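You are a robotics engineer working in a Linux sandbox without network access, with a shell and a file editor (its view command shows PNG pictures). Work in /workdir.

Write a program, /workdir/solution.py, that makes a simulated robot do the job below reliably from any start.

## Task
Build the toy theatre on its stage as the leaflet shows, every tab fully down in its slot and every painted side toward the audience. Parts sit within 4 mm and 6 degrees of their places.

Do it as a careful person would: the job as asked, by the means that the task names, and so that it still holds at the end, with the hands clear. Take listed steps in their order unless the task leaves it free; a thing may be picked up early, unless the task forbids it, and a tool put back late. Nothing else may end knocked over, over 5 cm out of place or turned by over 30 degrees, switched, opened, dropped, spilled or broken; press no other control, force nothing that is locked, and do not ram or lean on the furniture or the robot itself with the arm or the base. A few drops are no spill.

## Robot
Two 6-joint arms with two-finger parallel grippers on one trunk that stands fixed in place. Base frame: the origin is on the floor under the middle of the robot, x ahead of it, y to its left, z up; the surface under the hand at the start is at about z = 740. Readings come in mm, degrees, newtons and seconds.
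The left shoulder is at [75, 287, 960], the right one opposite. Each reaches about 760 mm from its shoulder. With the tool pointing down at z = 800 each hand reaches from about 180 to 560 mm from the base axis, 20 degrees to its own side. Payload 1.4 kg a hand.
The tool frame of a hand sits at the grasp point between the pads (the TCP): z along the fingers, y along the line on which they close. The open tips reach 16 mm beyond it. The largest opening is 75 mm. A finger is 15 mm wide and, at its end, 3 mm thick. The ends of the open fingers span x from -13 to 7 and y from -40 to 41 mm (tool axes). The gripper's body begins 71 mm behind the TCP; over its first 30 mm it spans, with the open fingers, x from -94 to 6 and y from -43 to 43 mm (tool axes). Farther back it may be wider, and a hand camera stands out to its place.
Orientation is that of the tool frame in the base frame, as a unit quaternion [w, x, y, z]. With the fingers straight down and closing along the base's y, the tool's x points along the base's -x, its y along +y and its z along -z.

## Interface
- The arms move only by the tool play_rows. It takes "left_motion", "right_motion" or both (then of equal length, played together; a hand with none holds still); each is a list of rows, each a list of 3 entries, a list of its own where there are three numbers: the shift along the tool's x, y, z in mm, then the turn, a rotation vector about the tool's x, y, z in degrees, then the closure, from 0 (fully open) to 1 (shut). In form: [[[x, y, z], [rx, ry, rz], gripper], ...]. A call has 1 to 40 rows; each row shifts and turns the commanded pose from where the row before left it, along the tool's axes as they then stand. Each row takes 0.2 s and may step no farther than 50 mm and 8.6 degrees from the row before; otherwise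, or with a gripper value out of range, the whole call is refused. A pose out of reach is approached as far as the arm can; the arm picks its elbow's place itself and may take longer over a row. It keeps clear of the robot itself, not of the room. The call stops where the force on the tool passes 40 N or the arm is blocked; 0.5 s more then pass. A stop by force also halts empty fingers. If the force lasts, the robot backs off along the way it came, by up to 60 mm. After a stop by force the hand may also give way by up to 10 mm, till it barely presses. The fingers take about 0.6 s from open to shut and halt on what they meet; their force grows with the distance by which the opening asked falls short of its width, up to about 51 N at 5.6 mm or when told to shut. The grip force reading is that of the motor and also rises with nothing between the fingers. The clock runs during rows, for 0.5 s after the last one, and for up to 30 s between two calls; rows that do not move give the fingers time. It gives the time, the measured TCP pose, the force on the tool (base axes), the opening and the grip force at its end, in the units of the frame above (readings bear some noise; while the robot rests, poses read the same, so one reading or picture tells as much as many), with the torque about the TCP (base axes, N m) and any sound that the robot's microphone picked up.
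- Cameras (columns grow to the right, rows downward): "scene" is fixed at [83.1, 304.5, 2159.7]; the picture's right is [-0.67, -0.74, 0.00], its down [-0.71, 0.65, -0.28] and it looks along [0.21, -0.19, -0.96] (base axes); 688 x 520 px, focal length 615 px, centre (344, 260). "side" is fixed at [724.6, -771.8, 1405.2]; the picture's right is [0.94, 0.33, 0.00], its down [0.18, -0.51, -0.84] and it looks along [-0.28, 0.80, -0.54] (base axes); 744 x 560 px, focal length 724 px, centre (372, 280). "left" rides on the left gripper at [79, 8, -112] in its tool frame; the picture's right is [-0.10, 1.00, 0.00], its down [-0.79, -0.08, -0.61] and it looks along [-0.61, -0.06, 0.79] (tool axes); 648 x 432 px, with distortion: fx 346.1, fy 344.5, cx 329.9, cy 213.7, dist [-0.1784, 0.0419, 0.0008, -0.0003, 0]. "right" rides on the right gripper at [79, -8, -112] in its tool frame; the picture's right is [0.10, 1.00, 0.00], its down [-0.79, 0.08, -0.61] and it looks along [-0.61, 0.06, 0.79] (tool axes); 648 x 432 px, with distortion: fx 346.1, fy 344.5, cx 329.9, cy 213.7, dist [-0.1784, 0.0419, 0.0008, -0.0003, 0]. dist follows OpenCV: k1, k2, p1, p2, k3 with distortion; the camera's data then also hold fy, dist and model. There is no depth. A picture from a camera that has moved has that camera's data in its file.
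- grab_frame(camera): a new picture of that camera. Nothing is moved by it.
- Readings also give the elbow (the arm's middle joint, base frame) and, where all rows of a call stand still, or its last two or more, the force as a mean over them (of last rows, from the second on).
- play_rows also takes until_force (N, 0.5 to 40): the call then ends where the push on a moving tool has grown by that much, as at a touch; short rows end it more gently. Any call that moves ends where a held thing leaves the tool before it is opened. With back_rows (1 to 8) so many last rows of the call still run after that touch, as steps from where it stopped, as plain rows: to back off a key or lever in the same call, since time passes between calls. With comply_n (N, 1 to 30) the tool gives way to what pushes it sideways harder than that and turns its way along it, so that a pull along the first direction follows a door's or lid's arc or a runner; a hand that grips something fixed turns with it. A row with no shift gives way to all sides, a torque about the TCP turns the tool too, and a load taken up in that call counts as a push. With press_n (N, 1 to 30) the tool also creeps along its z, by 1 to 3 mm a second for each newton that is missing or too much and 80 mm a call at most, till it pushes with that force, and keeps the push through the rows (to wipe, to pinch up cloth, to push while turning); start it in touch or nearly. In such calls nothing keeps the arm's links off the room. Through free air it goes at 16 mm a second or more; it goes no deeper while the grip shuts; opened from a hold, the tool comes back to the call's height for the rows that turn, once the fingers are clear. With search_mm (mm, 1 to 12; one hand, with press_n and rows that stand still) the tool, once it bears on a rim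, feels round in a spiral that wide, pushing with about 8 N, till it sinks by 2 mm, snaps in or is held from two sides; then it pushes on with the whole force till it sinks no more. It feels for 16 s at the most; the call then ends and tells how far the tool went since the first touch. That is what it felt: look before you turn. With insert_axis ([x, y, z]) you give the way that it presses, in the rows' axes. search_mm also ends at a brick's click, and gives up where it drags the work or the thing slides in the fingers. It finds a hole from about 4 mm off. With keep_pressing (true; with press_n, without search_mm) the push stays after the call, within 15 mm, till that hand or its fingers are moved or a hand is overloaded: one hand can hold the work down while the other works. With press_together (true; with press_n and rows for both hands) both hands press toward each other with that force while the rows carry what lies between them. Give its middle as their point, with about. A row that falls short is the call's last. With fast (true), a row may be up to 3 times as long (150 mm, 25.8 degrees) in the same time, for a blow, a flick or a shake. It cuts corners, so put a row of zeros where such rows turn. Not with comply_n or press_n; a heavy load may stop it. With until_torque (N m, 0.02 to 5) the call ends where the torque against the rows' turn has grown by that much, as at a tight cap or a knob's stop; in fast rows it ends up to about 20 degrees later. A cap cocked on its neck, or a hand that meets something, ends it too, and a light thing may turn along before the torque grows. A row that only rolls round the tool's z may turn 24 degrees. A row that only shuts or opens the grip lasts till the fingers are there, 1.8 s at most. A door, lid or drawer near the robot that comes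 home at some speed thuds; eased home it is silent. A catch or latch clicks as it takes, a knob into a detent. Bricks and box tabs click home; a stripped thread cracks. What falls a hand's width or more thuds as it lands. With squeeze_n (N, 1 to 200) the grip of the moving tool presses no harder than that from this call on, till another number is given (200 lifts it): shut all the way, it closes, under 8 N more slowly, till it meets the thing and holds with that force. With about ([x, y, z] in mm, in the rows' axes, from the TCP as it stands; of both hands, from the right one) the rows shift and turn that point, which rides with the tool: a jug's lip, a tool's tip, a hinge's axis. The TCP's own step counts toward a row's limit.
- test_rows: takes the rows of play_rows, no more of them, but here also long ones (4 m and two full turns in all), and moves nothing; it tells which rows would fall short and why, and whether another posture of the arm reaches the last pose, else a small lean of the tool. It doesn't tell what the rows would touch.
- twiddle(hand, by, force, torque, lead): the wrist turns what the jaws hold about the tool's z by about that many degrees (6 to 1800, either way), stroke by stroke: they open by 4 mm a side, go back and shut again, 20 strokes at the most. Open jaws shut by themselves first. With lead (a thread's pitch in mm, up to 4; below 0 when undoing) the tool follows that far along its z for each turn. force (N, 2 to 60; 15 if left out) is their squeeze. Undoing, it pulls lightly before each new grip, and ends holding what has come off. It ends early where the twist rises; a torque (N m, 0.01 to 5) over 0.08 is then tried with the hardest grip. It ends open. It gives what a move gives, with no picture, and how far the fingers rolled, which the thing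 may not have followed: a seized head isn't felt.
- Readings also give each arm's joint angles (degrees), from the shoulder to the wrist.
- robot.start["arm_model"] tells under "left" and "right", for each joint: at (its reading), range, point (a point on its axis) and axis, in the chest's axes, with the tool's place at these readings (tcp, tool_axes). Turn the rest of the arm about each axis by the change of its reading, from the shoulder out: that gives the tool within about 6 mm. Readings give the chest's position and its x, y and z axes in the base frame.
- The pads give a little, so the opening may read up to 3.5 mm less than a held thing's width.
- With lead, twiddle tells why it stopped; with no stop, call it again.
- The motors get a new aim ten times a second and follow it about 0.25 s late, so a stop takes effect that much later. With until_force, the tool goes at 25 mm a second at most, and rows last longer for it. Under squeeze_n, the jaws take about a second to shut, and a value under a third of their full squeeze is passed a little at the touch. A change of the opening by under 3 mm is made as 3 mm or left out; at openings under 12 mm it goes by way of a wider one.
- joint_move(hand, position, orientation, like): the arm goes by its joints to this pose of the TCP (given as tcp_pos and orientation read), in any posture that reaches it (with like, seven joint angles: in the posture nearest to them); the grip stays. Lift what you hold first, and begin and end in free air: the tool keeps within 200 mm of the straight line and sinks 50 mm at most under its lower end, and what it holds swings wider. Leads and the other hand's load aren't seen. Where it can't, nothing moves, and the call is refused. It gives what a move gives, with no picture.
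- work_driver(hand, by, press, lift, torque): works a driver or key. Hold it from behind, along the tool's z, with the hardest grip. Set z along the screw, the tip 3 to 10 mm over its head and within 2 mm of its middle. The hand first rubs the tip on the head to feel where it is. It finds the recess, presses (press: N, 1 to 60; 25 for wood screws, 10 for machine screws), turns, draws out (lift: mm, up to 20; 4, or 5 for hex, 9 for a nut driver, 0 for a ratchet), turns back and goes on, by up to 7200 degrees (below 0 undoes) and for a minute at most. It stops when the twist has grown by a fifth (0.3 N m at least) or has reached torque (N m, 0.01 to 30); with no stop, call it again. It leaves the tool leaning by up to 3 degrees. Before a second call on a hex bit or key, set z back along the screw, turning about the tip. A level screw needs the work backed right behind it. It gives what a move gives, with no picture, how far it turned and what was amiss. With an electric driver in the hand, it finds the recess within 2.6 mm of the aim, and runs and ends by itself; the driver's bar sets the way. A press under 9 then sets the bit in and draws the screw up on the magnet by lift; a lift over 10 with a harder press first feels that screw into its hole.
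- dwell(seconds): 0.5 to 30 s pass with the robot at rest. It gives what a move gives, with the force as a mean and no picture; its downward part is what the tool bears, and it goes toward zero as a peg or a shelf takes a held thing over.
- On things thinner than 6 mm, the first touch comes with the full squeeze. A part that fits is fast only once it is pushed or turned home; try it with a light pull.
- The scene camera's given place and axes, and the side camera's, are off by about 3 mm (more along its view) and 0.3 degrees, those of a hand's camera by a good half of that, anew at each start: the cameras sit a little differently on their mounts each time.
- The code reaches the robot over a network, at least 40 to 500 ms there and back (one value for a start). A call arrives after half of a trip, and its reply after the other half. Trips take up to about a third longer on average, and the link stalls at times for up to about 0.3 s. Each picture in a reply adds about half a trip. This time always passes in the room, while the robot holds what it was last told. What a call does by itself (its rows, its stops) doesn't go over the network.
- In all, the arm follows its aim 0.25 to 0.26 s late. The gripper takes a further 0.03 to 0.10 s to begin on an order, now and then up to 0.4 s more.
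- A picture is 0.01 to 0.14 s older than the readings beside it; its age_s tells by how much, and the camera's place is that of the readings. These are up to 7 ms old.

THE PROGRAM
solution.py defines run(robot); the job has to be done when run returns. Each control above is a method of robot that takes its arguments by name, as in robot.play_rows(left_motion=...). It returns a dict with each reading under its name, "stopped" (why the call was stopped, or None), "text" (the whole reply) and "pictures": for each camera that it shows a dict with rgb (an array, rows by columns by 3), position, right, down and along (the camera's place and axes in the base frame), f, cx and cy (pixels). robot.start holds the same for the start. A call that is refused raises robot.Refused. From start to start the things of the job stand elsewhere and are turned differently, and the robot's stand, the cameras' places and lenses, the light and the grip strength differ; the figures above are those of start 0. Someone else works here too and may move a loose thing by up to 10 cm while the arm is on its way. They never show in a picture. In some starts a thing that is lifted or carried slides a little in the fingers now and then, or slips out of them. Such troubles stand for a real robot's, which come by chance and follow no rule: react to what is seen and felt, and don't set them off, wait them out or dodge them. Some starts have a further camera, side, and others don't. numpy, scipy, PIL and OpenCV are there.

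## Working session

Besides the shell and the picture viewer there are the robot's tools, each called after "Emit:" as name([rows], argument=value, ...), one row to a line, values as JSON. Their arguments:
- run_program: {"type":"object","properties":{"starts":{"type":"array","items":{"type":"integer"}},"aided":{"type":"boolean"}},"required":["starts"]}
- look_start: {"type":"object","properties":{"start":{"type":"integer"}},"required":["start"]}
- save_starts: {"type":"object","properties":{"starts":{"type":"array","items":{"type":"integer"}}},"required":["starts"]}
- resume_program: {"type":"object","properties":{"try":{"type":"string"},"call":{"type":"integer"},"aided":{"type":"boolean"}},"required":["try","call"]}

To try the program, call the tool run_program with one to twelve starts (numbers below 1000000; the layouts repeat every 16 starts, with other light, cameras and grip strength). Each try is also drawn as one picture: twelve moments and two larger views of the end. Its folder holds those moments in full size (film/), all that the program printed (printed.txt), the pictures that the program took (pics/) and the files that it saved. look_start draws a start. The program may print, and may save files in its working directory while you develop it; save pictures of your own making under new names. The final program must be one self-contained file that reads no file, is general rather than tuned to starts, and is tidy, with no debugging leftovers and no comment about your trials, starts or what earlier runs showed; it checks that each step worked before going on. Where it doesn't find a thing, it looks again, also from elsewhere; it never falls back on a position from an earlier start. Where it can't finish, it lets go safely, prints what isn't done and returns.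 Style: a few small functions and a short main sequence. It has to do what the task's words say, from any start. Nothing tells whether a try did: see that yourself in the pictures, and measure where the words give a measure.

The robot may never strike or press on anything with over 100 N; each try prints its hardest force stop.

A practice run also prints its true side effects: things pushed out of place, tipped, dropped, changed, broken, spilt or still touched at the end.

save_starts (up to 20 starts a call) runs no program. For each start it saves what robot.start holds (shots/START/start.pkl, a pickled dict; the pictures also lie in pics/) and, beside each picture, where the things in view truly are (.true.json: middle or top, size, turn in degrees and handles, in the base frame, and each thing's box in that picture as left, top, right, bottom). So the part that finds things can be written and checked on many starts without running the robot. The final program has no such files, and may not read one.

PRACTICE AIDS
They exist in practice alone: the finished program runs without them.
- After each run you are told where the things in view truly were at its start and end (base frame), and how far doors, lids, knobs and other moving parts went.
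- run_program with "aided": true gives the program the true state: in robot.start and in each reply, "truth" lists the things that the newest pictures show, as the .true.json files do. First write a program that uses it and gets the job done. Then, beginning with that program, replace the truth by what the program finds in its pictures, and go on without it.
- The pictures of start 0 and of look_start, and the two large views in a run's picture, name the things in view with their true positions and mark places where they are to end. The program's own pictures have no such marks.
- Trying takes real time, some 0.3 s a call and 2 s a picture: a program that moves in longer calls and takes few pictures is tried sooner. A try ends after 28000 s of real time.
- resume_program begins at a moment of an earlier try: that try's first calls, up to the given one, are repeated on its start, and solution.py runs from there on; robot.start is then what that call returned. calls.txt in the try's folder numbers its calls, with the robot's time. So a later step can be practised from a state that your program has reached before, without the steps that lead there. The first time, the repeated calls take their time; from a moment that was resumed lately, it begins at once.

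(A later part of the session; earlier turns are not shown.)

```bash
cd /workdir; cat src/c_vision.py src/d_kin.py src/e_arm.py
```

```text
# ---------------------------------------------------------------- seeing

HIDDEN = -1


def camera_pose(picture):
    u, _, v = np.linalg.svd(np.array([picture["right"], picture["down"], picture["along"]]).T)
    T = pose(picture["position"])
    T[:3, :3] = u @ v
    return T


def clip_near(corners, near=15.0):
    kept = []
    for a, b in zip(np.roll(corners, 1, 0), corners):
        if (a[2] < near) != (b[2] < near):
            kept.append(a + (b - a) * (near - a[2]) / (b[2] - a[2]))
        if b[2] >= near:
            kept.append(b)
    return np.array(kept)


class View:
    """An undistorted picture, with the pose of its camera and the robot (as spheres) at that moment."""

    def __init__(self, picture, camera, things, spheres):
        self.pose, self.things, self.spheres = camera, things, spheres
        rgb, self.f = picture["rgb"], picture["f"]
        lens = np.array(picture.get("dist", np.zeros(5)), float)
        self.size = (np.array(rgb.shape[1::-1]) * (1.3 if lens.any() else 1)).astype(int)
        self.centre = self.size / 2
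        given = np.array([[self.f, 0, picture["cx"]], [0, picture.get("fy", self.f), picture["cy"]], [0, 0, 1]])
        plain = np.array([[self.f, 0, self.centre[0]], [0, self.f, self.centre[1]], [0, 0, 1]])
        u, v = cv2.initUndistortRectifyMap(given, lens, None, plain, tuple(self.size), cv2.CV_32FC1)
        self.image = cv2.remap(rgb.astype(np.float32), u, v, cv2.INTER_CUBIC, borderMode=cv2.BORDER_REPLICATE)
        self.outside = (u < 2) | (v < 2) | (u > rgb.shape[1] - 3) | (v > rgb.shape[0] - 3)

    def project(self, local):
        return local[..., :2] / np.maximum(local[..., 2:], 1) * self.f + self.centre

    def lookup(self, table, pixels):
        u, v = np.moveaxis(np.clip(np.rint(pixels), 0, self.size - 1).astype(int), -1, 0)
        return table[v, u]

    def colours(self, points):
        """Red, green and blue at these points of the base frame."""
        return np.moveaxis(self.lookup(self.image, self.project(apply(inv(self.pose), points))), -1, 0).clip(0) + 8

    def robot_nearness(self):
        """1 / depth of the robot in each pixel."""
        nearness = np.zeros(self.outside.shape, np.float32)
        local = apply(inv(self.pose), self.spheres[:, :3])
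        for i in np.argsort(-local[:, 2]):
            radius, (u, v) = max(self.spheres[i, 3], 5), self.project(local[i])
            if local[i, 2] > max(radius, 30) and abs(u) + abs(v) < 4000:
                cv2.circle(nearness, (int(u), int(v)), int(self.f * radius / local[i, 2]), 1 / (local[i, 2] - 4), -1)
        return nearness

    def render(self):
        """Which face of which thing each pixel should show."""
        nearness = self.robot_nearness()
        labels = np.where(nearness > 0, HIDDEN, 0).astype(np.int16)
        for index, thing in enumerate(self.things):
            T = inv(self.pose) @ thing.pose
            for corners, normal, group in thing.faces:
                corners, normal = apply(T, corners), T[:3, :3] @ normal
                if normal @ corners[0] < -1e-6 and corners[:, 2].max() > 15:
                    self.draw(corners, normal / (normal @ corners[0]), 10 * index + group + 1, labels, nearness)
        labels[self.outside] = HIDDEN
        labels[[0, -1]] = labels[:, [0, -1]] = HIDDEN
        return labels

    def draw(self, corners, plane, label, labels, nearness):
        pixels = self.project(corners if corners[:, 2].min() > 15 else clip_near(corners))
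        low, high = np.clip([pixels.min(0), pixels.max(0) + 2], 0, self.size).astype(int)
        if (high > low).all():
            window = np.s_[low[1]:high[1], low[0]:high[0]]
            inside = cv2.fillPoly(np.zeros((high - low)[::-1], np.uint8), [((pixels - low) * 16).astype(np.int32)], 1, shift=4)
            u, v = [(np.arange(low[i], high[i]) - self.centre[i]) / self.f * plane[i] for i in (0, 1)]
            near = np.clip(u + v[:, None] + plane[2], 1 / corners[:, 2].max(), 1 / max(corners[:, 2].min(), 15))
            front = (inside > 0) & (near.astype(np.float32) > nearness[window])
            labels[window][front], nearness[window][front] = label, near[front]

    def outward(self, T, samples):
        """Pixels of edge samples, and the directions in the picture that lead out of their faces."""
        pixels, ahead, inner = [self.project(apply(T, samples[:, :3] + 0.2 * step))
                                for step in (0, samples[:, 3:6], samples[:, 6:9])]
        normals = unit(ahead - pixels) @ [[0, 1], [-1, 0]]
        return pixels, normals * np.sign(((pixels - inner) * normals).sum(1))[:, None]

    def edges(self, body):
        """The clear edge samples of a body and of what stands on it, in its frame, each with a weight."""
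        labels, found = self.render(), []
        for index, thing in enumerate(self.things):
            if body in (thing, thing.parent):
                T = inv(self.pose) @ thing.pose
                pixels, normals = self.outward(T, thing.samples)
                a, b, c, d = [self.lookup(labels, pixels + k * normals) for k in (-2.2, -1.0, 1.4, 2.6)]
                clear = (b == 10 * index + thing.samples[:, 9] + 1) & (a == b) & (b != c) & (c == d) & (c != HIDDEN)
                samples = thing.samples[clear & (apply(T, thing.samples[:, :3])[:, 2] > 30)]
                S = pose() if thing is body else thing.place
                points = apply(S, samples[:, :3])
                weights = np.ones(len(points)) if thing is body else 0.3 / (1 + np.abs(points[:, 2]) / 15) ** 2
                found.append(np.c_[points, samples[:, 3:6] @ S[:3, :3].T, samples[:, 6:9] @ S[:3, :3].T, samples[:, 9], weights])
        return np.vstack(found)

    def measure(self, T, samples, reach):
        """Where the picture has an edge near each sample: pixels, normals, and whether there is one."""
        pixels, normals = self.outward(T, samples)
        across = np.arange(-reach - 1.5, reach + 1.6, 0.5)
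        spots = pixels[:, None] + across[:, None] * normals[:, None]
        along = (normals @ [[0, 1], [-1, 0]])[:, None]
        profile = sum(cv2.remap(self.image, (spots + k * along).astype(np.float32), None, cv2.INTER_CUBIC) for k in (-1, 0, 1)) / 3
        step, offsets = profile[:, 3:] - profile[:, :-3], (across[3:] + across[:-3]) / 2
        strength = np.where(samples[:, 9:10] == Body.SLOT, step.sum(2) / 1.73, norm(step, axis=2))
        best = np.clip((strength * np.exp(-0.5 * (offsets / reach) ** 2)).argmax(1), 1, len(offsets) - 2)
        a, b, c = [strength[np.arange(len(best)), best + k] for k in (-1, 0, 1)]
        offset = offsets[best] + 0.5 * np.clip(0.5 * (a - c) / np.minimum(a - 2 * b + c, -1e-3), -1, 1)
        return pixels + offset[:, None] * normals, normals, b > 4 + 0.06 * profile.mean((1, 2))

    def scores(self, body, grid, blur):
        """How well the body's edges lie on those of the picture after each of a grid of moves."""
        samples = self.edges(body)
        samples = samples[::len(samples) // 400 + 1]
        image = cv2.GaussianBlur(np.log(np.maximum(self.image, 0) + 25), (0, 0), 0.8)
        du, dv = cv2.Sobel(image, -1, 1, 0, scale=1 / 8), cv2.Sobel(image, -1, 0, 1, scale=1 / 8)
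        uu, uv, vv = [(a * b).sum(2) for a, b in ((du, du), (du, dv), (dv, dv))]
        usable = ~self.outside & (self.robot_nearness() < 1 / 150)
        T = inv(self.pose) @ body.pose
        normals = self.outward(T, samples)[1]
        sectors = np.rint(np.arctan2(normals[:, 1], normals[:, 0]) / (np.pi / 8)).astype(int) % 8
        moves, scores = (T @ grid).astype(np.float32), np.zeros(len(grid))
        for sector in np.unique(sectors):
            c, s = np.cos(sector * np.pi / 4), np.sin(sector * np.pi / 4)
            response = np.maximum(float(c) * (uu - vv) + float(2 * s) * uv, 0) / (uu + vv + 0.0015)
            response = cv2.GaussianBlur(response ** 2, (0, 0), blur)
            response = (response - cv2.blur(response, (21, 21))) * usable
            for sample in samples[sectors == sector]:
                local = moves[:, :3, :3] @ sample[:3].astype(np.float32) + moves[:, :3, 3]
                scores += self.lookup(response, self.project(local)) * np.sqrt(sample[10])
        return scores


def search(views, body, grid, blur):
    grid = body.pivot @ grid @ inv(body.pivot)
    body.place = body.place @ grid[sum(view.scores(body, grid, blur) for view in views).argmax()]


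class Fit:
    """Moves a body till its edges lie on those in the views; spread says how far it may go about its pivot."""

    def __init__(self, views, body, spread):
        start = body.place @ body.pivot
        for reaches in ((5, 3.5), (2.5, 2, 2)):
            edges = [(view, view.edges(body)) for view in views]
            for reach in reaches:
                seen = [(view, samples, *view.measure(inv(view.pose) @ body.pose, samples, reach))
                        for view, samples in edges if len(samples)]
                for _ in range(4):
                    self.step(body, seen, reach / 5, twist(inv(start) @ body.place @ body.pivot), np.array(spread, float))

    def step(self, body, seen, tolerance, off, spread):
        H, g = np.diag(spread ** -2), off / spread ** 2
        self.count, total = 0, 1e-6
        for view, samples, pixels, normals, found in seen:
            T, points = inv(view.pose) @ body.pose @ body.pivot, apply(inv(body.pivot), samples[:, :3])
            local = apply(T, points)
            misses = ((view.project(local) - pixels) * normals).sum(1)
            pull = np.c_[normals, -(normals * local[:, :2]).sum(1) / local[:, 2]] * (view.f / local[:, 2:]) @ T[:3, :3]
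            J = np.c_[pull, np.radians(np.cross(points, pull))]
            weights = found * samples[:, 10] / (tolerance ** 2 + misses ** 2) / 4
            H, g = H + J.T * weights @ J, g + J.T @ (weights * misses)
            self.count += samples[found & (np.abs(misses) < 0.8), 10].sum()
            total += samples[:, 10].sum()
        move = -np.linalg.solve(H, g)
        body.place = body.place @ body.pivot @ pose(move[:3], move[3:]) @ inv(body.pivot)
        self.share, self.doubt = self.count / total, np.sqrt(np.diag(inv(H)))


def find(views, body, spread, searches, needed):
    """Fits a body to the views, from its believed place and then from the best of ever wider searches."""
    before, best = body.place, None
    for grid in [None] + searches:
        body.place = before
        if grid is not None:
            search(views, body, grid, 1.2)
        fit = Fit(views, body, spread)
        if best is None or fit.count * fit.share > 1.35 * best.count * best.share:
            best, place = fit, body.place
        if best.count > needed and best.share > (0.85 if grid is None else 0.7):
            break
    if best.count < needed or best.share < 0.5:
        body.place = before
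        raise Trouble(f"the {body.name} is not seen where it should be")
    body.place = place
    return best


# ---------------------------------------------------------------- the arms' geometry

JOINTS = [0, 1, 3, 4, 5, 6]
UPPER_ARM, FOREARM, WRIST, HAND = 264.0, (-60.0, 0, 245.0), 74.0, (44.0, 0, 166.3)
OPENING = 75.0
DOWN = turn_y(180)


def links(q, side):
    """Frames of the shoulder, elbow, the three wrist joints and the tool; side is 1 (left) or -1."""
    shoulder = pose((60, 300 * side, 960), (0, 0, -side * q[0])) @ pose((20, 0, 0), (0, q[1], 0))
    elbow = shoulder @ pose((0, 0, UPPER_ARM), (0, q[2], 0))
    pitch = elbow @ pose(FOREARM, (0, q[3], 0))
    yaw = pitch @ pose((0, 0, WRIST), (side * (90 - q[4]), 0, 0))
    return shoulder, elbow, pitch, yaw, yaw @ turn_z(-side * q[5]) @ pose(HAND)


def joints(T, side):
    """Joint angles for a tool pose, and the reach in mm that is left over."""
    R = T[:3, :3]
    wrist = T[:3, 3] - R @ HAND - (60, 300 * side, 960)
    heading = np.arctan2(wrist[1], wrist[0])
    c, s = np.cos(heading), np.sin(heading)
    R = np.array([[c, s, 0], [-s, c, 0], [0, 0, 1]]) @ R
    pitch = np.arctan2(R[0, 2], R[2, 2]) % (2 * np.pi)
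    c, s = np.cos(pitch), np.sin(pitch)
    roll = np.arctan2(s * R[2, 1] - c * R[0, 1], c * R[0, 0] - s * R[2, 0])
    out, up = np.hypot(wrist[0], wrist[1]) - 20 - WRIST * s, wrist[2] - WRIST * c
    span, forearm = np.hypot(out, up), np.hypot(FOREARM[0], FOREARM[2])
    bend = np.arccos(min(1, max(-1, (span ** 2 - UPPER_ARM ** 2 - forearm ** 2) / (2 * UPPER_ARM * forearm))))
    shoulder = np.arctan2(out, up) - np.arctan2(forearm * np.sin(bend), UPPER_ARM + forearm * np.cos(bend))
    elbow = bend + np.arctan2(-FOREARM[0], FOREARM[2])
    q = [-side * heading, shoulder, elbow, pitch - shoulder - elbow, np.pi / 2 + side * np.arcsin(R[1, 2]), -side * roll]
    return np.degrees(q), UPPER_ARM + forearm - span


def finger_points():
    """Points on the inner and outer faces of a finger whose pad lies in the plane y = 0."""
    points = []
    for z in (16, 8, 0, -9, -18, -27, -36, -45, -54):
        back = np.interp(-z, (-16, 37, 54), (-5, -55, -92))
        thick = np.interp(-z, (-16, 13, 50), (2.6, 7.6, 24.5))
        for x in np.linspace(7, back, int((7 - back) / 10) + 2):
            points += [(x, y, z, 0) for y in np.linspace(max(0, -z / 16), thick, int(thick / 12) + 2)]
    return np.array(points)


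FINGER = finger_points()
HAND_BODY = np.array([(x, y, -74, 13) for x in range(-86, -5, 16) for y in (-30, -15, 0, 15, 30)] + [(-82, 0, -96, 16)]
                     + [(-44, 0, z, 30) for z in range(-105, -181, -25)] + [(x, 0, -122, 8) for x in range(-5, 70, 10)]
                     + [(86, y, -120, 16) for y in (-11, 0, 11)], float)


def moved(T, spheres):
    return np.c_[apply(T, spheres[:, :3]), spheres[:, 3]]


def hand_spheres(opening):
    finger = FINGER + (0, opening / 2, 0, 0)
    carriages = [(x, y * (opening / 2 + 14), -62, 10) for x in range(-83, 0, 16) for y in (1, -1)]
    return np.vstack([finger, finger * (1, -1, 1, 1), carriages, HAND_BODY])


def limb(start, end):
    return np.c_[np.linspace(start, end, 7), np.full(7, 38)]


def between(these, those):
    """The gap between two sets of spheres."""
    return (cdist(these[:, :3], those[:, :3]) - these[:, 3:] - those[:, 3]).min()


def fold_room(q, side):
    """How far the hand is from coming too near its own upper arm."""
    shoulder, elbow, _, _, tool = links(q, side)
    return between(moved(tool, HAND_BODY), limb(apply(shoulder, (0, 0, -40)), elbow[:3, 3])) - 10


def arm_spheres(q, side, opening):
    """The arm as spheres (x, y, z, radius) in the base frame."""
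    shoulder, elbow, pitch, _, tool = links(q, side)
    limbs = limb(apply(shoulder, (0, 0, 70)), elbow[:3, 3]), limb(apply(elbow, (-60, 0, 0)), pitch[:3, 3])
    motor = np.array([(-50, 0, WRIST, 32), (-72, 0, WRIST, 34), (-45, 0, 40, 25)], float)
    return np.vstack([moved(tool, hand_spheres(opening)), moved(pitch, motor), *limbs])


# ---------------------------------------------------------------- moving an arm

FRICTION = np.array([0.25, 0.7, 0.55, 0.35, 0.35, 0.45])   # by how much each joint trails its command


class Arm:
    """One arm. Its joint angles and poses are the true ones as far as known: readings plus offsets."""

    def __init__(self, robot, name, side):
        self.robot, self.name, self.side = robot, name, side
        self.limits = np.array(robot.start["arm_model"][name]["range"], float)[JOINTS]
        self.offsets, self.trim, self.way, self.eye = np.zeros(6), np.zeros(6), np.zeros(6), None
        self.read(robot.start)
        self.command, self.asked, self.aim, self.landings, self.stance = self.reading, self.opening, None, 0, None
        self.eye = inv(self.reading) @ camera_pose(robot.start["pictures"][name])

    def read(self, reply):
        """Takes the joint angles from a reply, refined by the tool's position, which is given more finely."""
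        q = np.array(reply[self.name + "_joint angles"])[JOINTS]
        at = links(q, self.side)[-1][:3, 3]
        J = np.array([links(q + 0.1 * step, self.side)[-1][:3, 3] - at for step in np.eye(6)]).T / 0.1
        self.motors = q + np.linalg.pinv(J, 0.02) @ (reply[self.name + "_tcp_pos"] - at)
        self.opening = reply[self.name + "_grip_width"]
        self.adjust(self.offsets, self.eye)

    def adjust(self, offsets, eye):
        self.offsets, self.eye = offsets, eye
        self.q = self.motors + offsets
        self.pose, self.reading = links(self.q, self.side)[-1], links(self.motors, self.side)[-1]

    def spheres(self):
        return arm_spheres(self.q, self.side, self.opening)

    def solve(self, T, spare=2.0):
        """Joint angles for a tool pose, or None if it isn't within reach with so much to spare."""
        q, slack = joints(T, self.side)
        room = np.minimum(q - self.offsets - self.limits[:, 0], self.limits[:, 1] - q + self.offsets).min()
        return q if slack > spare and room > 2 + spare / 3 and slack < 390 else None

    def need(self, T):
        q = self.solve(T, 0.5)
        if q is None:
            raise Trouble("a place is out of reach")
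        return q

    def play(self, commands, **options):
        """Commands these joint angles, one to a row; returns why the arm stopped early, if it did."""
        rows, T = [], self.command
        for q in commands:
            goal = links(np.clip(q - self.offsets, self.limits[:, 0] + 0.5, self.limits[:, 1] - 0.5), self.side)[-1]
            move = twist(inv(T) @ goal)
            count = int(max(norm(move[:3]) / 48, norm(move[3:]) / 8.3)) + 1
            for left in range(count, 0, -1):
                step = twist(inv(T) @ goal) / left
                rows.append([step[:3].tolist(), step[3:].tolist(), float(np.clip(1 - self.asked / OPENING, 0, 1))])
                T = T @ pose(step[:3], step[3:])
        for first in range(0, len(rows), 40):
            reply = self.robot.play_rows(**{self.name + "_motion": rows[first:first + 40]}, **options)
            self.read(reply)
            reason = reply["stopped"] or next((key for key in reply if "out of reach" in key), None)
            if reason:
                self.command = self.reading
                return reason
        self.command = T

    def follow(self, path, **options):
        """Runs along joint angles, commanding each joint ahead by its friction."""
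        commands, previous = [], self.q
        for q in path:
            self.way = np.clip(self.way + (q - previous) / 0.15, -1, 1)
            commands.append(q + self.way * FRICTION)
            previous = q
        return self.play(commands, **options)

    def line(self, start, end, step):
        """Joint angles along a straight line between tool poses."""
        move = twist(inv(start) @ end)
        count = int(max(norm(move[:3]), 4 * norm(move[3:])) / step) + 1
        return [self.need(start @ pose(move[:3] * i / count, move[3:] * i / count)) for i in range(1, count + 1)]

    def glide(self, T, step=8):
        return self.follow(self.line(self.pose, T, step))

    def settle(self, T):
        """Comes down on a pose with every joint sliding, so that friction leaves an error that can be learnt."""
        q, above = self.need(T), self.need(raised(T, 10))
        again = self.aim is not None and norm(self.aim[0][:3, 3] - T[:3, 3]) < 25
        self.landings = self.landings + 1 if again else 0
        self.trim = self.trim if again else self.trim / 2
        self.way = self.aim[1] if again else np.where(np.abs(q - above) > 0.05, np.sign(q - above), 1)
        lead = FRICTION + self.trim
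        self.play([above + self.way * (self.trim - FRICTION - 0.5)] * 3 + [
            above + (q - above) * t + self.way * (lead - max(0, 0.5 - 0.8 * t)) for t in (0.25, 0.5, 0.75, 1)])
        self.trim = np.clip(self.trim - self.way * (self.q - q) / min(1.2 + self.landings, 3.5), -2.5, 2.5)
        self.aim = T, self.way, np.where(np.abs(q - above) > 0.3, FRICTION + self.trim, lead)

    def sink(self, depth):
        """Goes on down from where the arm last settled."""
        T, way, lead = self.aim
        self.aim = raised(T, -depth), way, lead
        return self.play([q + way * lead for q in self.line(T, self.aim[0], 3.5)])

    def shove(self, T, distance):
        """Goes along x from a pose against a steady load, leading each joint by as much as it has lagged."""
        lead = np.zeros(6)
        for x in [*np.linspace(0, distance, int(abs(distance) / 4) + 2), distance, distance]:
            q = self.need(pose((x, 0, 0)) @ T)
            if self.play([q + lead]):
                break
            lead = np.clip(lead + 0.7 * (q - self.q), -9, 9)
        self.glide(pose((-6 * np.sign(distance), 0, 0)) @ self.pose, 3)

    def grip(self, opening):
        self.asked = opening
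        row = [[0, 0, 0], [0, 0, 0], float(np.clip(1 - opening / OPENING, 0, 1))]
        self.read(self.robot.play_rows(**{self.name + "_motion": [row] * 3}))
```

```bash
cd /workdir; cat src/f_cell.py src/g_survey.py src/h_plan.py
```

```text
# ---------------------------------------------------------------- both arms among the things

BOARD_SPREAD, FLAT_SPREAD = (5, 5, 5, 1, 1, 1.5), (8, 8, 0.5, 0.1, 0.1, 3)
BOARD_SEARCHES = [pose_grid((6, 6, 5, 0, 0, 0), (1, 1, 1, 1, 1, 1)), pose_grid((16, 16, 4, 0, 0, 3), (2, 2, 4, 1, 1, 1)),
                  pose_grid((50, 50, 0, 0, 0, 8), (2, 2, 1, 1, 1, 2))]
LEVERS = (8, 8, 7, 4, 3, 2)   # mm by which a degree of each joint may move the hand


def stretch(start, end):
    return np.linspace(start, end, int(np.abs(end - start) @ LEVERS / 22) + 2)[1:]


def eye_pose(position, target, roll):
    """A hand camera's pose that shows the target in the part of the picture that the fingers leave free."""
    along = unit(np.subtract(target, position))
    right = unit(np.cross((0, 0, 1), along))
    T = pose(position)
    T[:3, :3] = np.c_[right, np.cross(along, right), along]
    return T @ turn_z(roll) @ turn_x(-17)


class Cell:
    """The robot and the kit: looking, and getting about without touching anything."""

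    def __init__(self, robot):
        self.robot, self.kit, self.scene_error, self.random = robot, Kit(), pose(), np.random.default_rng(0)
        self.arms = {1: Arm(robot, "left", 1), -1: Arm(robot, "right", -1)}

    def view(self, arm=None):
        name = arm.name if arm else "scene"
        picture = self.robot.grab_frame(camera=name)["pictures"][name]
        spheres = np.vstack([each.spheres() for each in self.arms.values()])
        camera = arm.pose @ arm.eye if arm else self.scene_error @ camera_pose(picture)
        return View(picture, camera, self.kit.things, spheres)

    def locate(self, view, thing, spread=BOARD_SPREAD):
        """Finds a board, or the beam, anew near where it was, if the view can show enough of it."""
        if view.edges(thing)[:, 10].sum() > 50:
            thing.place = thing.place if thing.parent else levelled(thing.place, thing.first[2, 3])
            return find([view], thing, spread, BOARD_SEARCHES, 30)

    def anchor(self, view, thing):
        """Corrects the view's own pose by a board, if it can show enough of that."""
        known, fit = thing.place, self.locate(view, thing)
        view.pose, view.spheres = known @ inv(thing.place) @ view.pose, moved(known @ inv(thing.place), view.spheres)
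        thing.place = known
        return fit

    def held(self, arm):
        return next((thing for thing in self.kit.things if thing.parent is arm), None)

    def bulk(self, arm, q, opening, load=True):
        """The arm in this posture, with what it holds, as spheres."""
        spheres, part = arm_spheres(q, arm.side, opening), self.held(arm)
        return np.vstack([spheres, dots(part, links(q, arm.side)[-1] @ part.place)]) if part and load else spheres

    def gap(self, spheres, without):
        return min(thing.distance(spheres) for thing in self.kit.things + self.kit.room if thing is not without)

    def apart(self, arm, spheres):
        """How far these spheres of one arm are from the other arm."""
        other = self.arms[-arm.side]
        return between(*[each[(each[:, 3] > 0) | (np.arange(len(each)) % 4 == 0)]
                         for each in (spheres, self.bulk(other, other.q, other.opening))])

    def clearance(self, arm, q, opening, load=True):
        spheres = self.bulk(arm, q, opening, load)
        return min(40, self.gap(spheres, self.held(arm)), self.apart(arm, spheres) - 15, fold_room(q, arm.side))

    def lift(self, arm, T, opening):
        """Joint angles along the free way straight up from a tool pose."""
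        way = []
        for height in range(0, 181, 15):
            q = arm.solve(raised(T, height), 0.5)
            if q is None or height and self.clearance(arm, q, opening, load=False) < 1:
                break
            way.append(q)
        return way

    def waypoints(self, arm, start, end):
        """Some postures above the work, near both ends of a move and between them."""
        poses = [pose(self.random.uniform((-200, -150, 0), (30, 150, 230))) @ links(start + share * (end - start), arm.side)[-1]
                 @ pose(turn=self.random.normal(0, 10, 3)) for share in self.random.choice((0, 0.3, 0.7, 1), 150)]
        return [q for q in map(arm.solve, poses + [home(arm.side)]) if q is not None]

    def route(self, arm, T, opening):
        """The shortest roomy way to a tool pose: straight up, across by the joints, and straight down; or None."""
        def blocked(i, j):
            for q in [nodes[j], *stretch(nodes[j], nodes[i])[::-4], *stretch(nodes[j], nodes[i])]:
                if q.tobytes() not in room:
                    room[q.tobytes()] = self.clearance(arm, q, opening)
                if room[q.tobytes()] < least:
                    return True

        up, down = self.lift(arm, arm.pose, opening) or [arm.q], self.lift(arm, T, opening) or [arm.need(T)]
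        nodes, room = np.array(up + self.waypoints(arm, up[0], down[0]) + down[::-1]), {}
        rails = [(i, i + 1) for i in [*range(len(up) - 1), *range(len(nodes) - len(down), len(nodes) - 1)]]
        levels = np.array([self.clearance(arm, q, opening) for q in nodes])
        for least, tries in ((22, 40), (12, 80), (4, 250)):
            lengths = (cdist(nodes * LEVERS, nodes * LEVERS) + 60) * np.outer(levels > least, levels > least)
            for i, j in rails:
                lengths[i, j] = 20
            for _ in range(tries):
                before, corners = dijkstra(lengths, indices=0, return_predecessors=True)[1], [len(nodes) - 1]
                while corners[0] > 0:
                    corners.insert(0, before[corners[0]])
                if corners[0] < 0:
                    break
                legs = list(zip(corners, corners[1:]))
                bad = next((leg for leg in legs if leg not in rails and blocked(*leg)), None)
                if bad is None:
                    return [q for i, j in legs for q in (
                        [nodes[j]] if (i, j) in rails else [nodes[i], *stretch(nodes[i], nodes[j]), nodes[j]])]
                lengths[bad] = 0

    def travel(self, arm, T, opening=None):
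        """Takes an arm to a tool pose; an idle other arm makes room where it has to."""
        other = self.arms[-arm.side]
        arm.asked = arm.asked if opening is None else opening
        width = max(arm.asked, arm.opening)
        if not self.held(other) and self.apart(arm, self.bulk(arm, arm.need(T), width)) < 60:
            self.withdraw(other)
        path = self.route(arm, T, width)
        if path is None and not self.held(other) and self.withdraw(other):
            path = self.route(arm, T, width)
        self.go(arm, path)

    def go(self, arm, path):
        stop = arm.follow(path + path[-1:]) if path else "there is no free way"
        if stop:
            raise Trouble(stop)

    def withdraw(self, arm):
        """Takes an arm home; tells whether it had to move."""
        away = norm(arm.pose[:3, 3] - home(arm.side)[:3, 3]) > 40
        if away:
            self.go(arm, self.route(arm, home(arm.side), arm.opening))
        return away


def home(side):
    return pose((270, 400 * side, 1020), (0, -10, 0)) @ DOWN


# ---------------------------------------------------------------- finding the kit, and the arms' own errors

# x, y, z of the tool over the stage's middle, and its sideways tilt, pitch and roll
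SURVEY = [(-70, 60, 210, 0, -10, 0), (-50, 70, 190, 10, 0, -90), (-20, 20, 150, 40, 0, -90), (-90, 40, 110, 5, 0, -90),
          (-60, -20, 150, 10, 0, 80), (-150, 110, 150, 15, -25, -20), (-110, 280, 200, 0, -5, 0),
          (-60, 330, 190, 0, 0, -90)]


def clear_view(cell):
    """Takes both hands up and out to their sides."""
    for arm in sorted(cell.arms.values(), key=lambda arm: -arm.side * arm.pose[1, 3]):
        goal = home(arm.side)
        up = [q for q in (arm.solve(raised(arm.pose, h)) for h in np.arange(0, 1020 - arm.pose[2, 3], 20)) if q is not None]
        start = up[-1] if up else arm.q
        arm.follow(up + list(np.linspace(start, arm.need(goal), int(np.abs(start - arm.need(goal)).max() / 4) + 2)))
        x, y, z, w = Rotation.from_matrix(goal[:3, :3]).as_quat()
        arm.read(cell.robot.joint_move(hand=arm.name, position=goal[:3, 3].tolist(), orientation=[w, x, y, z]))
        arm.command = goal


def find_stage(cell):
    kit = cell.kit
    for _ in range(3):
        view = cell.view()
        kit.lay_out(pose((450, 0, STAGE_TOP)))
        search([view], kit.stage, pose_grid((170, 260, 0, 0, 0, 8), (4, 4, 1, 1, 1, 2)), 1.5)
        fit = Fit([view], kit.stage, FLAT_SPREAD)
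        if fit.share > 0.5:
            return kit.lay_out(levelled(kit.stage.place, STAGE_TOP))
    raise Trouble("the stage is not seen")


def sighting(cell, arm, thing):
    """The arm's joint readings and its camera's pose as seen from a board, or None."""
    view, known = cell.view(arm), thing.place
    pivot = inv(known) @ view.pose
    search([view], thing, pivot @ pose_grid((0, 0, 0, 9, 9, 6), (1, 1, 1, 0.5, 0.5, 1.5)) @ inv(pivot), 2)
    Fit([view], thing, (20, 20, 20, 5, 5, 5))
    fit = Fit([view], thing, (20, 20, 20, 5, 5, 5))
    seen, thing.place = known @ inv(thing.place) @ view.pose, known
    return (arm, arm.motors, inv(cell.kit.stage.place) @ seen) if fit.count > 80 and fit.share > 0.7 else None


def survey_pose(cell, arm, x, y, z, tilt, pitch, roll):
    """A tool pose over the arm's own side of the kit, drawn back till it is within reach."""
    T = cell.kit.stage.place @ pose((x, y * arm.side, z)) @ turn_x(-tilt * arm.side) @ turn_y(pitch) @ turn_z(roll * arm.side)
    for back in range(0, 170, 20):
        q = arm.solve(pose((-back, 0, 0)) @ T @ DOWN, 20)
        if q is not None and cell.clearance(arm, q, 20) > 30:
            return pose((-back, 0, 0)) @ T @ DOWN


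def calibrate(cell):
    """Looks at the boards from several postures, and works out the joints' offsets and the cameras' places."""
    kit, sightings = cell.kit, []
    stage, eyes = kit.stage.place, {side: arm.eye for side, arm in cell.arms.items()}

    def stage_at(x):
        return turn_z(x[4]) @ stage @ pose(x[:3], (0, 0, x[3]))

    def errors_of(arm, x):
        own = x[5:17] if arm.side > 0 else x[17:]
        return own[:6], pose(own[6:9], own[9:]) @ eyes[arm.side]

    def misfit(x):
        misses = [x / np.r_[6, 6, 4, 0.5, 2, np.tile([2.5] * 6 + [1.6] * 3 + [0.2] * 3, 2)]]
        for arm, q, seen in sightings:
            offsets, eye = errors_of(arm, x)
            miss = twist(inv(stage_at(x) @ seen) @ links(q + offsets, arm.side)[-1] @ eye) / (1, 1, 1, 0.2, 0.2, 0.2)
            misses.append(miss / (1 + miss @ miss / 30) ** 0.25)
        return np.concatenate(misses)

    for side, arm in cell.arms.items():
        for numbers in SURVEY:
            T = survey_pose(cell, arm, *numbers)
            if T is not None:
                cell.travel(arm, T, 20)
                sightings += filter(None, [sighting(cell, arm, kit.racks[side] if numbers[1] > 200 else kit.stage)])
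                found = least_squares(misfit, np.zeros(29)).x
                for each in cell.arms.values():
                    each.adjust(*errors_of(each, found))
                kit.lay_out(stage_at(found))
        if sum(each is arm for each, _, _ in sightings) < 3:
            raise Trouble("a hand camera does not find the stage")
        cell.withdraw(arm)
    cell.scene_error = kit.stage.place @ inv(stage)


def spot_beam(kit, view):
    """Finds the lying beam in the scene picture as a red bar."""
    grid = kit.stage.first @ pose((-120, 0, 5)) @ pose_grid((180, 400, 0, 0, 0, 45), (4, 8, 1, 1, 1, 3))
    probes = [(x, y, -0.5 if x else 1) for x in (-26, 0, 26) for y in range(-120, 121, 20)] + [(0, 146, -1), (0, -146, -1)]
    scores = 0
    for x, y, weight in probes:
        red, green, blue = view.colours(grid[:, :3, :3] @ (x, y, 0) + grid[:, :3, 3])
        scores += weight * np.clip((red - 2 * green + blue) / (red + green + blue), 0, 0.25)
    if scores.max() < 0.7:
        raise Trouble("the beam is not seen")
    kit.lay_beam(kit.lying(grid[scores.argmax()]))


def overview(cell):
    """With the hands out of the way, finds again in the scene picture what lies loose."""
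    for arm in cell.arms.values():
        if not cell.held(arm):
            cell.withdraw(arm)
    view = cell.view()
    if cell.kit.beam.parent is None:
        spot_beam(cell.kit, view)
    for thing in cell.kit.boards:
        cell.locate(view, thing, FLAT_SPREAD)


def beam_evidence(view, T):
    """How well a view bears out a pose of the beam: swags on the upper half of its front, a dark slot on top."""
    camera, evidence = apply(inv(T), view.pose[:3, 3]), 0
    if unit(camera - (-11, 0, 12))[0] < -0.25:
        upper, lower = [view.colours(apply(T, [(-11, y, z) for y in range(-100, 101)])) for z in (15, 5.5)]
        evidence += np.log(upper[1]).std() - np.log(lower[1]).std() - 0.05
    if unit(camera - (0, 0, 24))[2] > 0.25:
        slot, beside = [view.colours(apply(T, [(0, y + at, 24) for y in range(-10, 11)])) for at in (0, 40)]
        evidence += min(np.log(beside[0].mean() / slot[0].mean()), 0.6) - 0.2
    return evidence


def inspect_beam(cell):
    """Looks at the lying beam from near, to tell where exactly it is and which of its faces is which."""
    beam, middle = cell.kit.beam, cell.kit.beam.middle
    arm = cell.arms[1 if beam.place[1, 3] > 0 else -1]
    for azimuths in ((0, 30), (180, 150, 120)):
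        posts = viewpoints(cell, arm, (beam.place @ middle)[:3, 3], (280, 340, 400), azimuths, (60, 68), (0, 90, -90, 45, -45))
        path = next(filter(None, (cell.route(arm, T, arm.opening) for T in posts)), None)
        if path:
            cell.go(arm, path)
            view = cell.view(arm)
            cell.locate(view, beam)
            turns = [middle @ turn_y(roll) @ turn_z(facing) @ inv(middle) for roll in (0, 90, 180, 270) for facing in (0, 180)]
            cell.kit.lay_beam(max((beam.place @ turn for turn in turns), key=lambda T: beam_evidence(view, T)))
            if cell.locate(view, beam) and beam_evidence(view, beam.place) > 0.1:
                return
    raise Trouble("neither the beam's slot nor its pattern is seen")


def survey(cell):
    clear_view(cell)
    find_stage(cell)
    calibrate(cell)
    overview(cell)
    inspect_beam(cell)


# ---------------------------------------------------------------- choosing grips and viewpoints

PINCH = pose((-1, 0, 5))   # the middle of the pads, in the tool's frame


def outlook(cell, arm, T):
    """How many edge samples of the nearest board the hand's own camera has in its picture."""
    thing = min(cell.kit.boards, key=lambda thing: norm(thing.pose[:3, 3] - T[:3, 3]))
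    x, y, z = apply(inv(T @ arm.eye) @ thing.pose, thing.samples[thing.samples[:, 2] > -0.1, :3]).T
    return ((np.abs(x) < z) & (y > -0.62 * z) & (y < 0.2 * z)).sum()


def exits(part, G):
    """Tool poses in the part's frame, nearest first, to which the open hand can slide off it from this grip."""
    fingers, found = hand_spheres(0), []
    for angle in (0, 30, -30, 60, -60):
        way = apply(turn_y(angle), (0, 0, -1))
        away = (G @ pose(way * distance) for distance in range(20, 151, 10))
        found += itertools.islice((E for E in away if part.distance(moved(part.pose @ E, fingers)) > 13), 1)
    return sorted(found, key=lambda E: norm((E - G)[:3, 3]) - 0.5 * (part.pose @ E)[2, 3])


class Stance:
    """How well (cost) a hand fits at a part in some place, how wide it may open there, and where it comes and goes."""

    def __init__(self, cell, arm, part, place, G):
        def room(q):
            spheres = arm_spheres(q, arm.side, self.opening)
            return min(cell.gap(spheres, part), between(spheres, part.parent.spheres()) - 8 if offered else np.inf)

        self.arm, self.grip, self.cost, T = arm, G, np.inf, place @ G
        offered = isinstance(part.parent, Arm) and np.allclose(place, part.pose)
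        postures = [arm.solve(T, 8), arm.solve(raised(T, 15), 5), arm.solve(raised(T, 36), 1)]
        if any(q is None or fold_room(q, arm.side) < 10 for q in postures):
            return
        for extra in (26, 18, 12, 7):
            self.opening = part.thickness + extra
            gap = min(map(room, postures))
            if gap > 1.5 + extra / 10:
                break
        else:
            return
        for self.exit in exits(part, G):
            way = [arm.solve(place @ E, 3) for E in (self.exit, (self.exit + G) / 2)]
            if all(q is not None and room(q) > min(gap, 5) for q in way):
                slack, seen = joints(raised(T, 20), arm.side)[1], outlook(cell, arm, raised(T, 20))
                self.cost = 40 / extra + 8 / min(gap, 8) + 100 / slack + 300 / (seen + 20) + norm((self.exit - G)[:3, 3]) / 50
                return


def grips(part, holds):
    """Tool poses in the part's frame that take it by its faces at these holds, each with a cost."""
    found = []
    for hold, facing, tilt in itertools.product(holds, (90, -90), range(-80, 81, 10)):
        G = hold @ turn_x(tilt) @ turn_z(facing) @ DOWN @ inv(PINCH)
        if part.distance(moved(part.pose @ G, HAND_BODY)) > 8:
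            found.append((G, (tilt / 35) ** 2 + abs(hold[1, 3]) / 25))
    return sorted(found, key=lambda grip: grip[1])


def lean(part):
    """How a hand leans, in the part's frame, to get past the robot's shelf; the closing fingers then tip the part."""
    pinch = pose((part.pose @ part.middle)[:3, 3] + (0, 0, 5))
    angle = 0 if part.parent else np.clip(0.65 * (232 - pinch[0, 3]), 0, 25)
    return inv(part.pose) @ raised(pinch, angle / 3.3) @ turn_y(angle) @ inv(pinch) @ part.pose


def best_grip(cell, part, start, end, holds=None, arms=None):
    """The least cost at which one hand takes a part from one pose to another, and its stances at both."""
    least, best, tip = np.inf, None, lean(part) if np.allclose(start, part.pose) else pose()
    arms = arms or [arm for arm in cell.arms.values() if arm is not part.parent]
    for (G, cost), arm in itertools.product(grips(part, holds or part.holds), arms):
        if cost < least - 9 and all(arm.solve(T @ G, 8) is not None for T in (start @ tip, end)):
            stances = Stance(cell, arm, part, start, tip @ G), Stance(cell, arm, part, end, G)
            cost += sum(stance.cost for stance in stances) - arm.side * (end @ G)[1, 0]
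            if cost < least:
                least, best = cost, stances
    return least, best


def free_slots(kit, part):
    for holder in kit.boards:
        for slot, thickness, length in holder.slots:
            taken = any(thing.parent is holder and norm(thing.place[:2, 3] - slot[:2, 3]) < 10 for thing in kit.things)
            if thickness == part.tab[0] and length >= part.tab[1] and not taken:
                yield holder, slot


def next_move(cell, part):
    """Cost, seat and stances for taking a part to its goal, or to a free slot from which another grip can go on."""
    seat = cell.kit.goal(part)
    goal = seat[0].pose @ seat[1]
    cost, stances = best_grip(cell, part, part.pose, goal)
    best = cost, seat, stances
    for holder, slot in free_slots(cell.kit, part) if cost > 21 else ():
        cost, stances = best_grip(cell, part, part.pose, holder.pose @ slot)
        if cost < best[0] - 9:
            cost += best_grip(cell, part, holder.pose @ slot, goal)[0] + 8 * (holder is not cell.kit.stage)
            best = min(best, (cost, (holder, slot), stances), key=lambda move: move[0])
    return best


def viewpoints(cell, arm, target, distances, azimuths, elevations, rolls):
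    """Free tool poses from which an arm's camera looks at a point; azimuths go from the front to the arm's side."""
    for distance, azimuth, elevation in itertools.product(distances, azimuths, elevations):
        way = apply(turn_z(-azimuth * arm.side) @ turn_y(elevation), (-distance, 0, 0))
        for roll in rolls:
            T = eye_pose(target + way, target, roll * arm.side) @ inv(arm.eye)
            q = arm.solve(T, 10)
            if q is not None and cell.clearance(arm, q, arm.opening) > 25:
                yield T
                break


def take_post(cell, watcher, part, base):
    """Takes the idle hand to where its camera sees the held part and the board under it, if it doesn't yet."""
    def worth(T):
        view.pose = T @ watcher.eye
        view.spheres = np.vstack([arm_spheres(watcher.need(T), watcher.side, watcher.opening), part.parent.spheres()])
        own, ground = view.edges(part), view.edges(base)
        low = own[own[:, 2] < part.low[2] + 45]
        upright = np.abs(low[:, 5]) > 0.5
        way = apply(inv(part.pose), view.pose[:3, 3])
        seen = min(upright.sum() * part.spacing / 48, (~upright).sum() * part.spacing / 16, ground[:, 10].sum() / 120, 1)
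        return seen * min(1, 270 / norm(way)) * min(1, 1.4 * abs(unit(way)[0]))

    view = View(cell.robot.start["pictures"][watcher.name], pose(), cell.kit.things, None)
    if watcher.solve(watcher.pose, 0.5) is not None and worth(watcher.pose) > 0.8:
        return
    posts = viewpoints(cell, watcher, apply(part.pose, (0, 0, 10)), (210, 270, 340, 420), (-40, -15, 10, 30, 50, 65, 85),
                       (15, 30, 45), (0, 35, -35))
    ranked = sorted(posts, key=lambda T: np.abs(watcher.need(T) - watcher.q).sum() / 3000 - worth(T))
    cell.go(watcher, next(filter(None, (cell.route(watcher, T, watcher.opening) for T in ranked[:6])), None))
```

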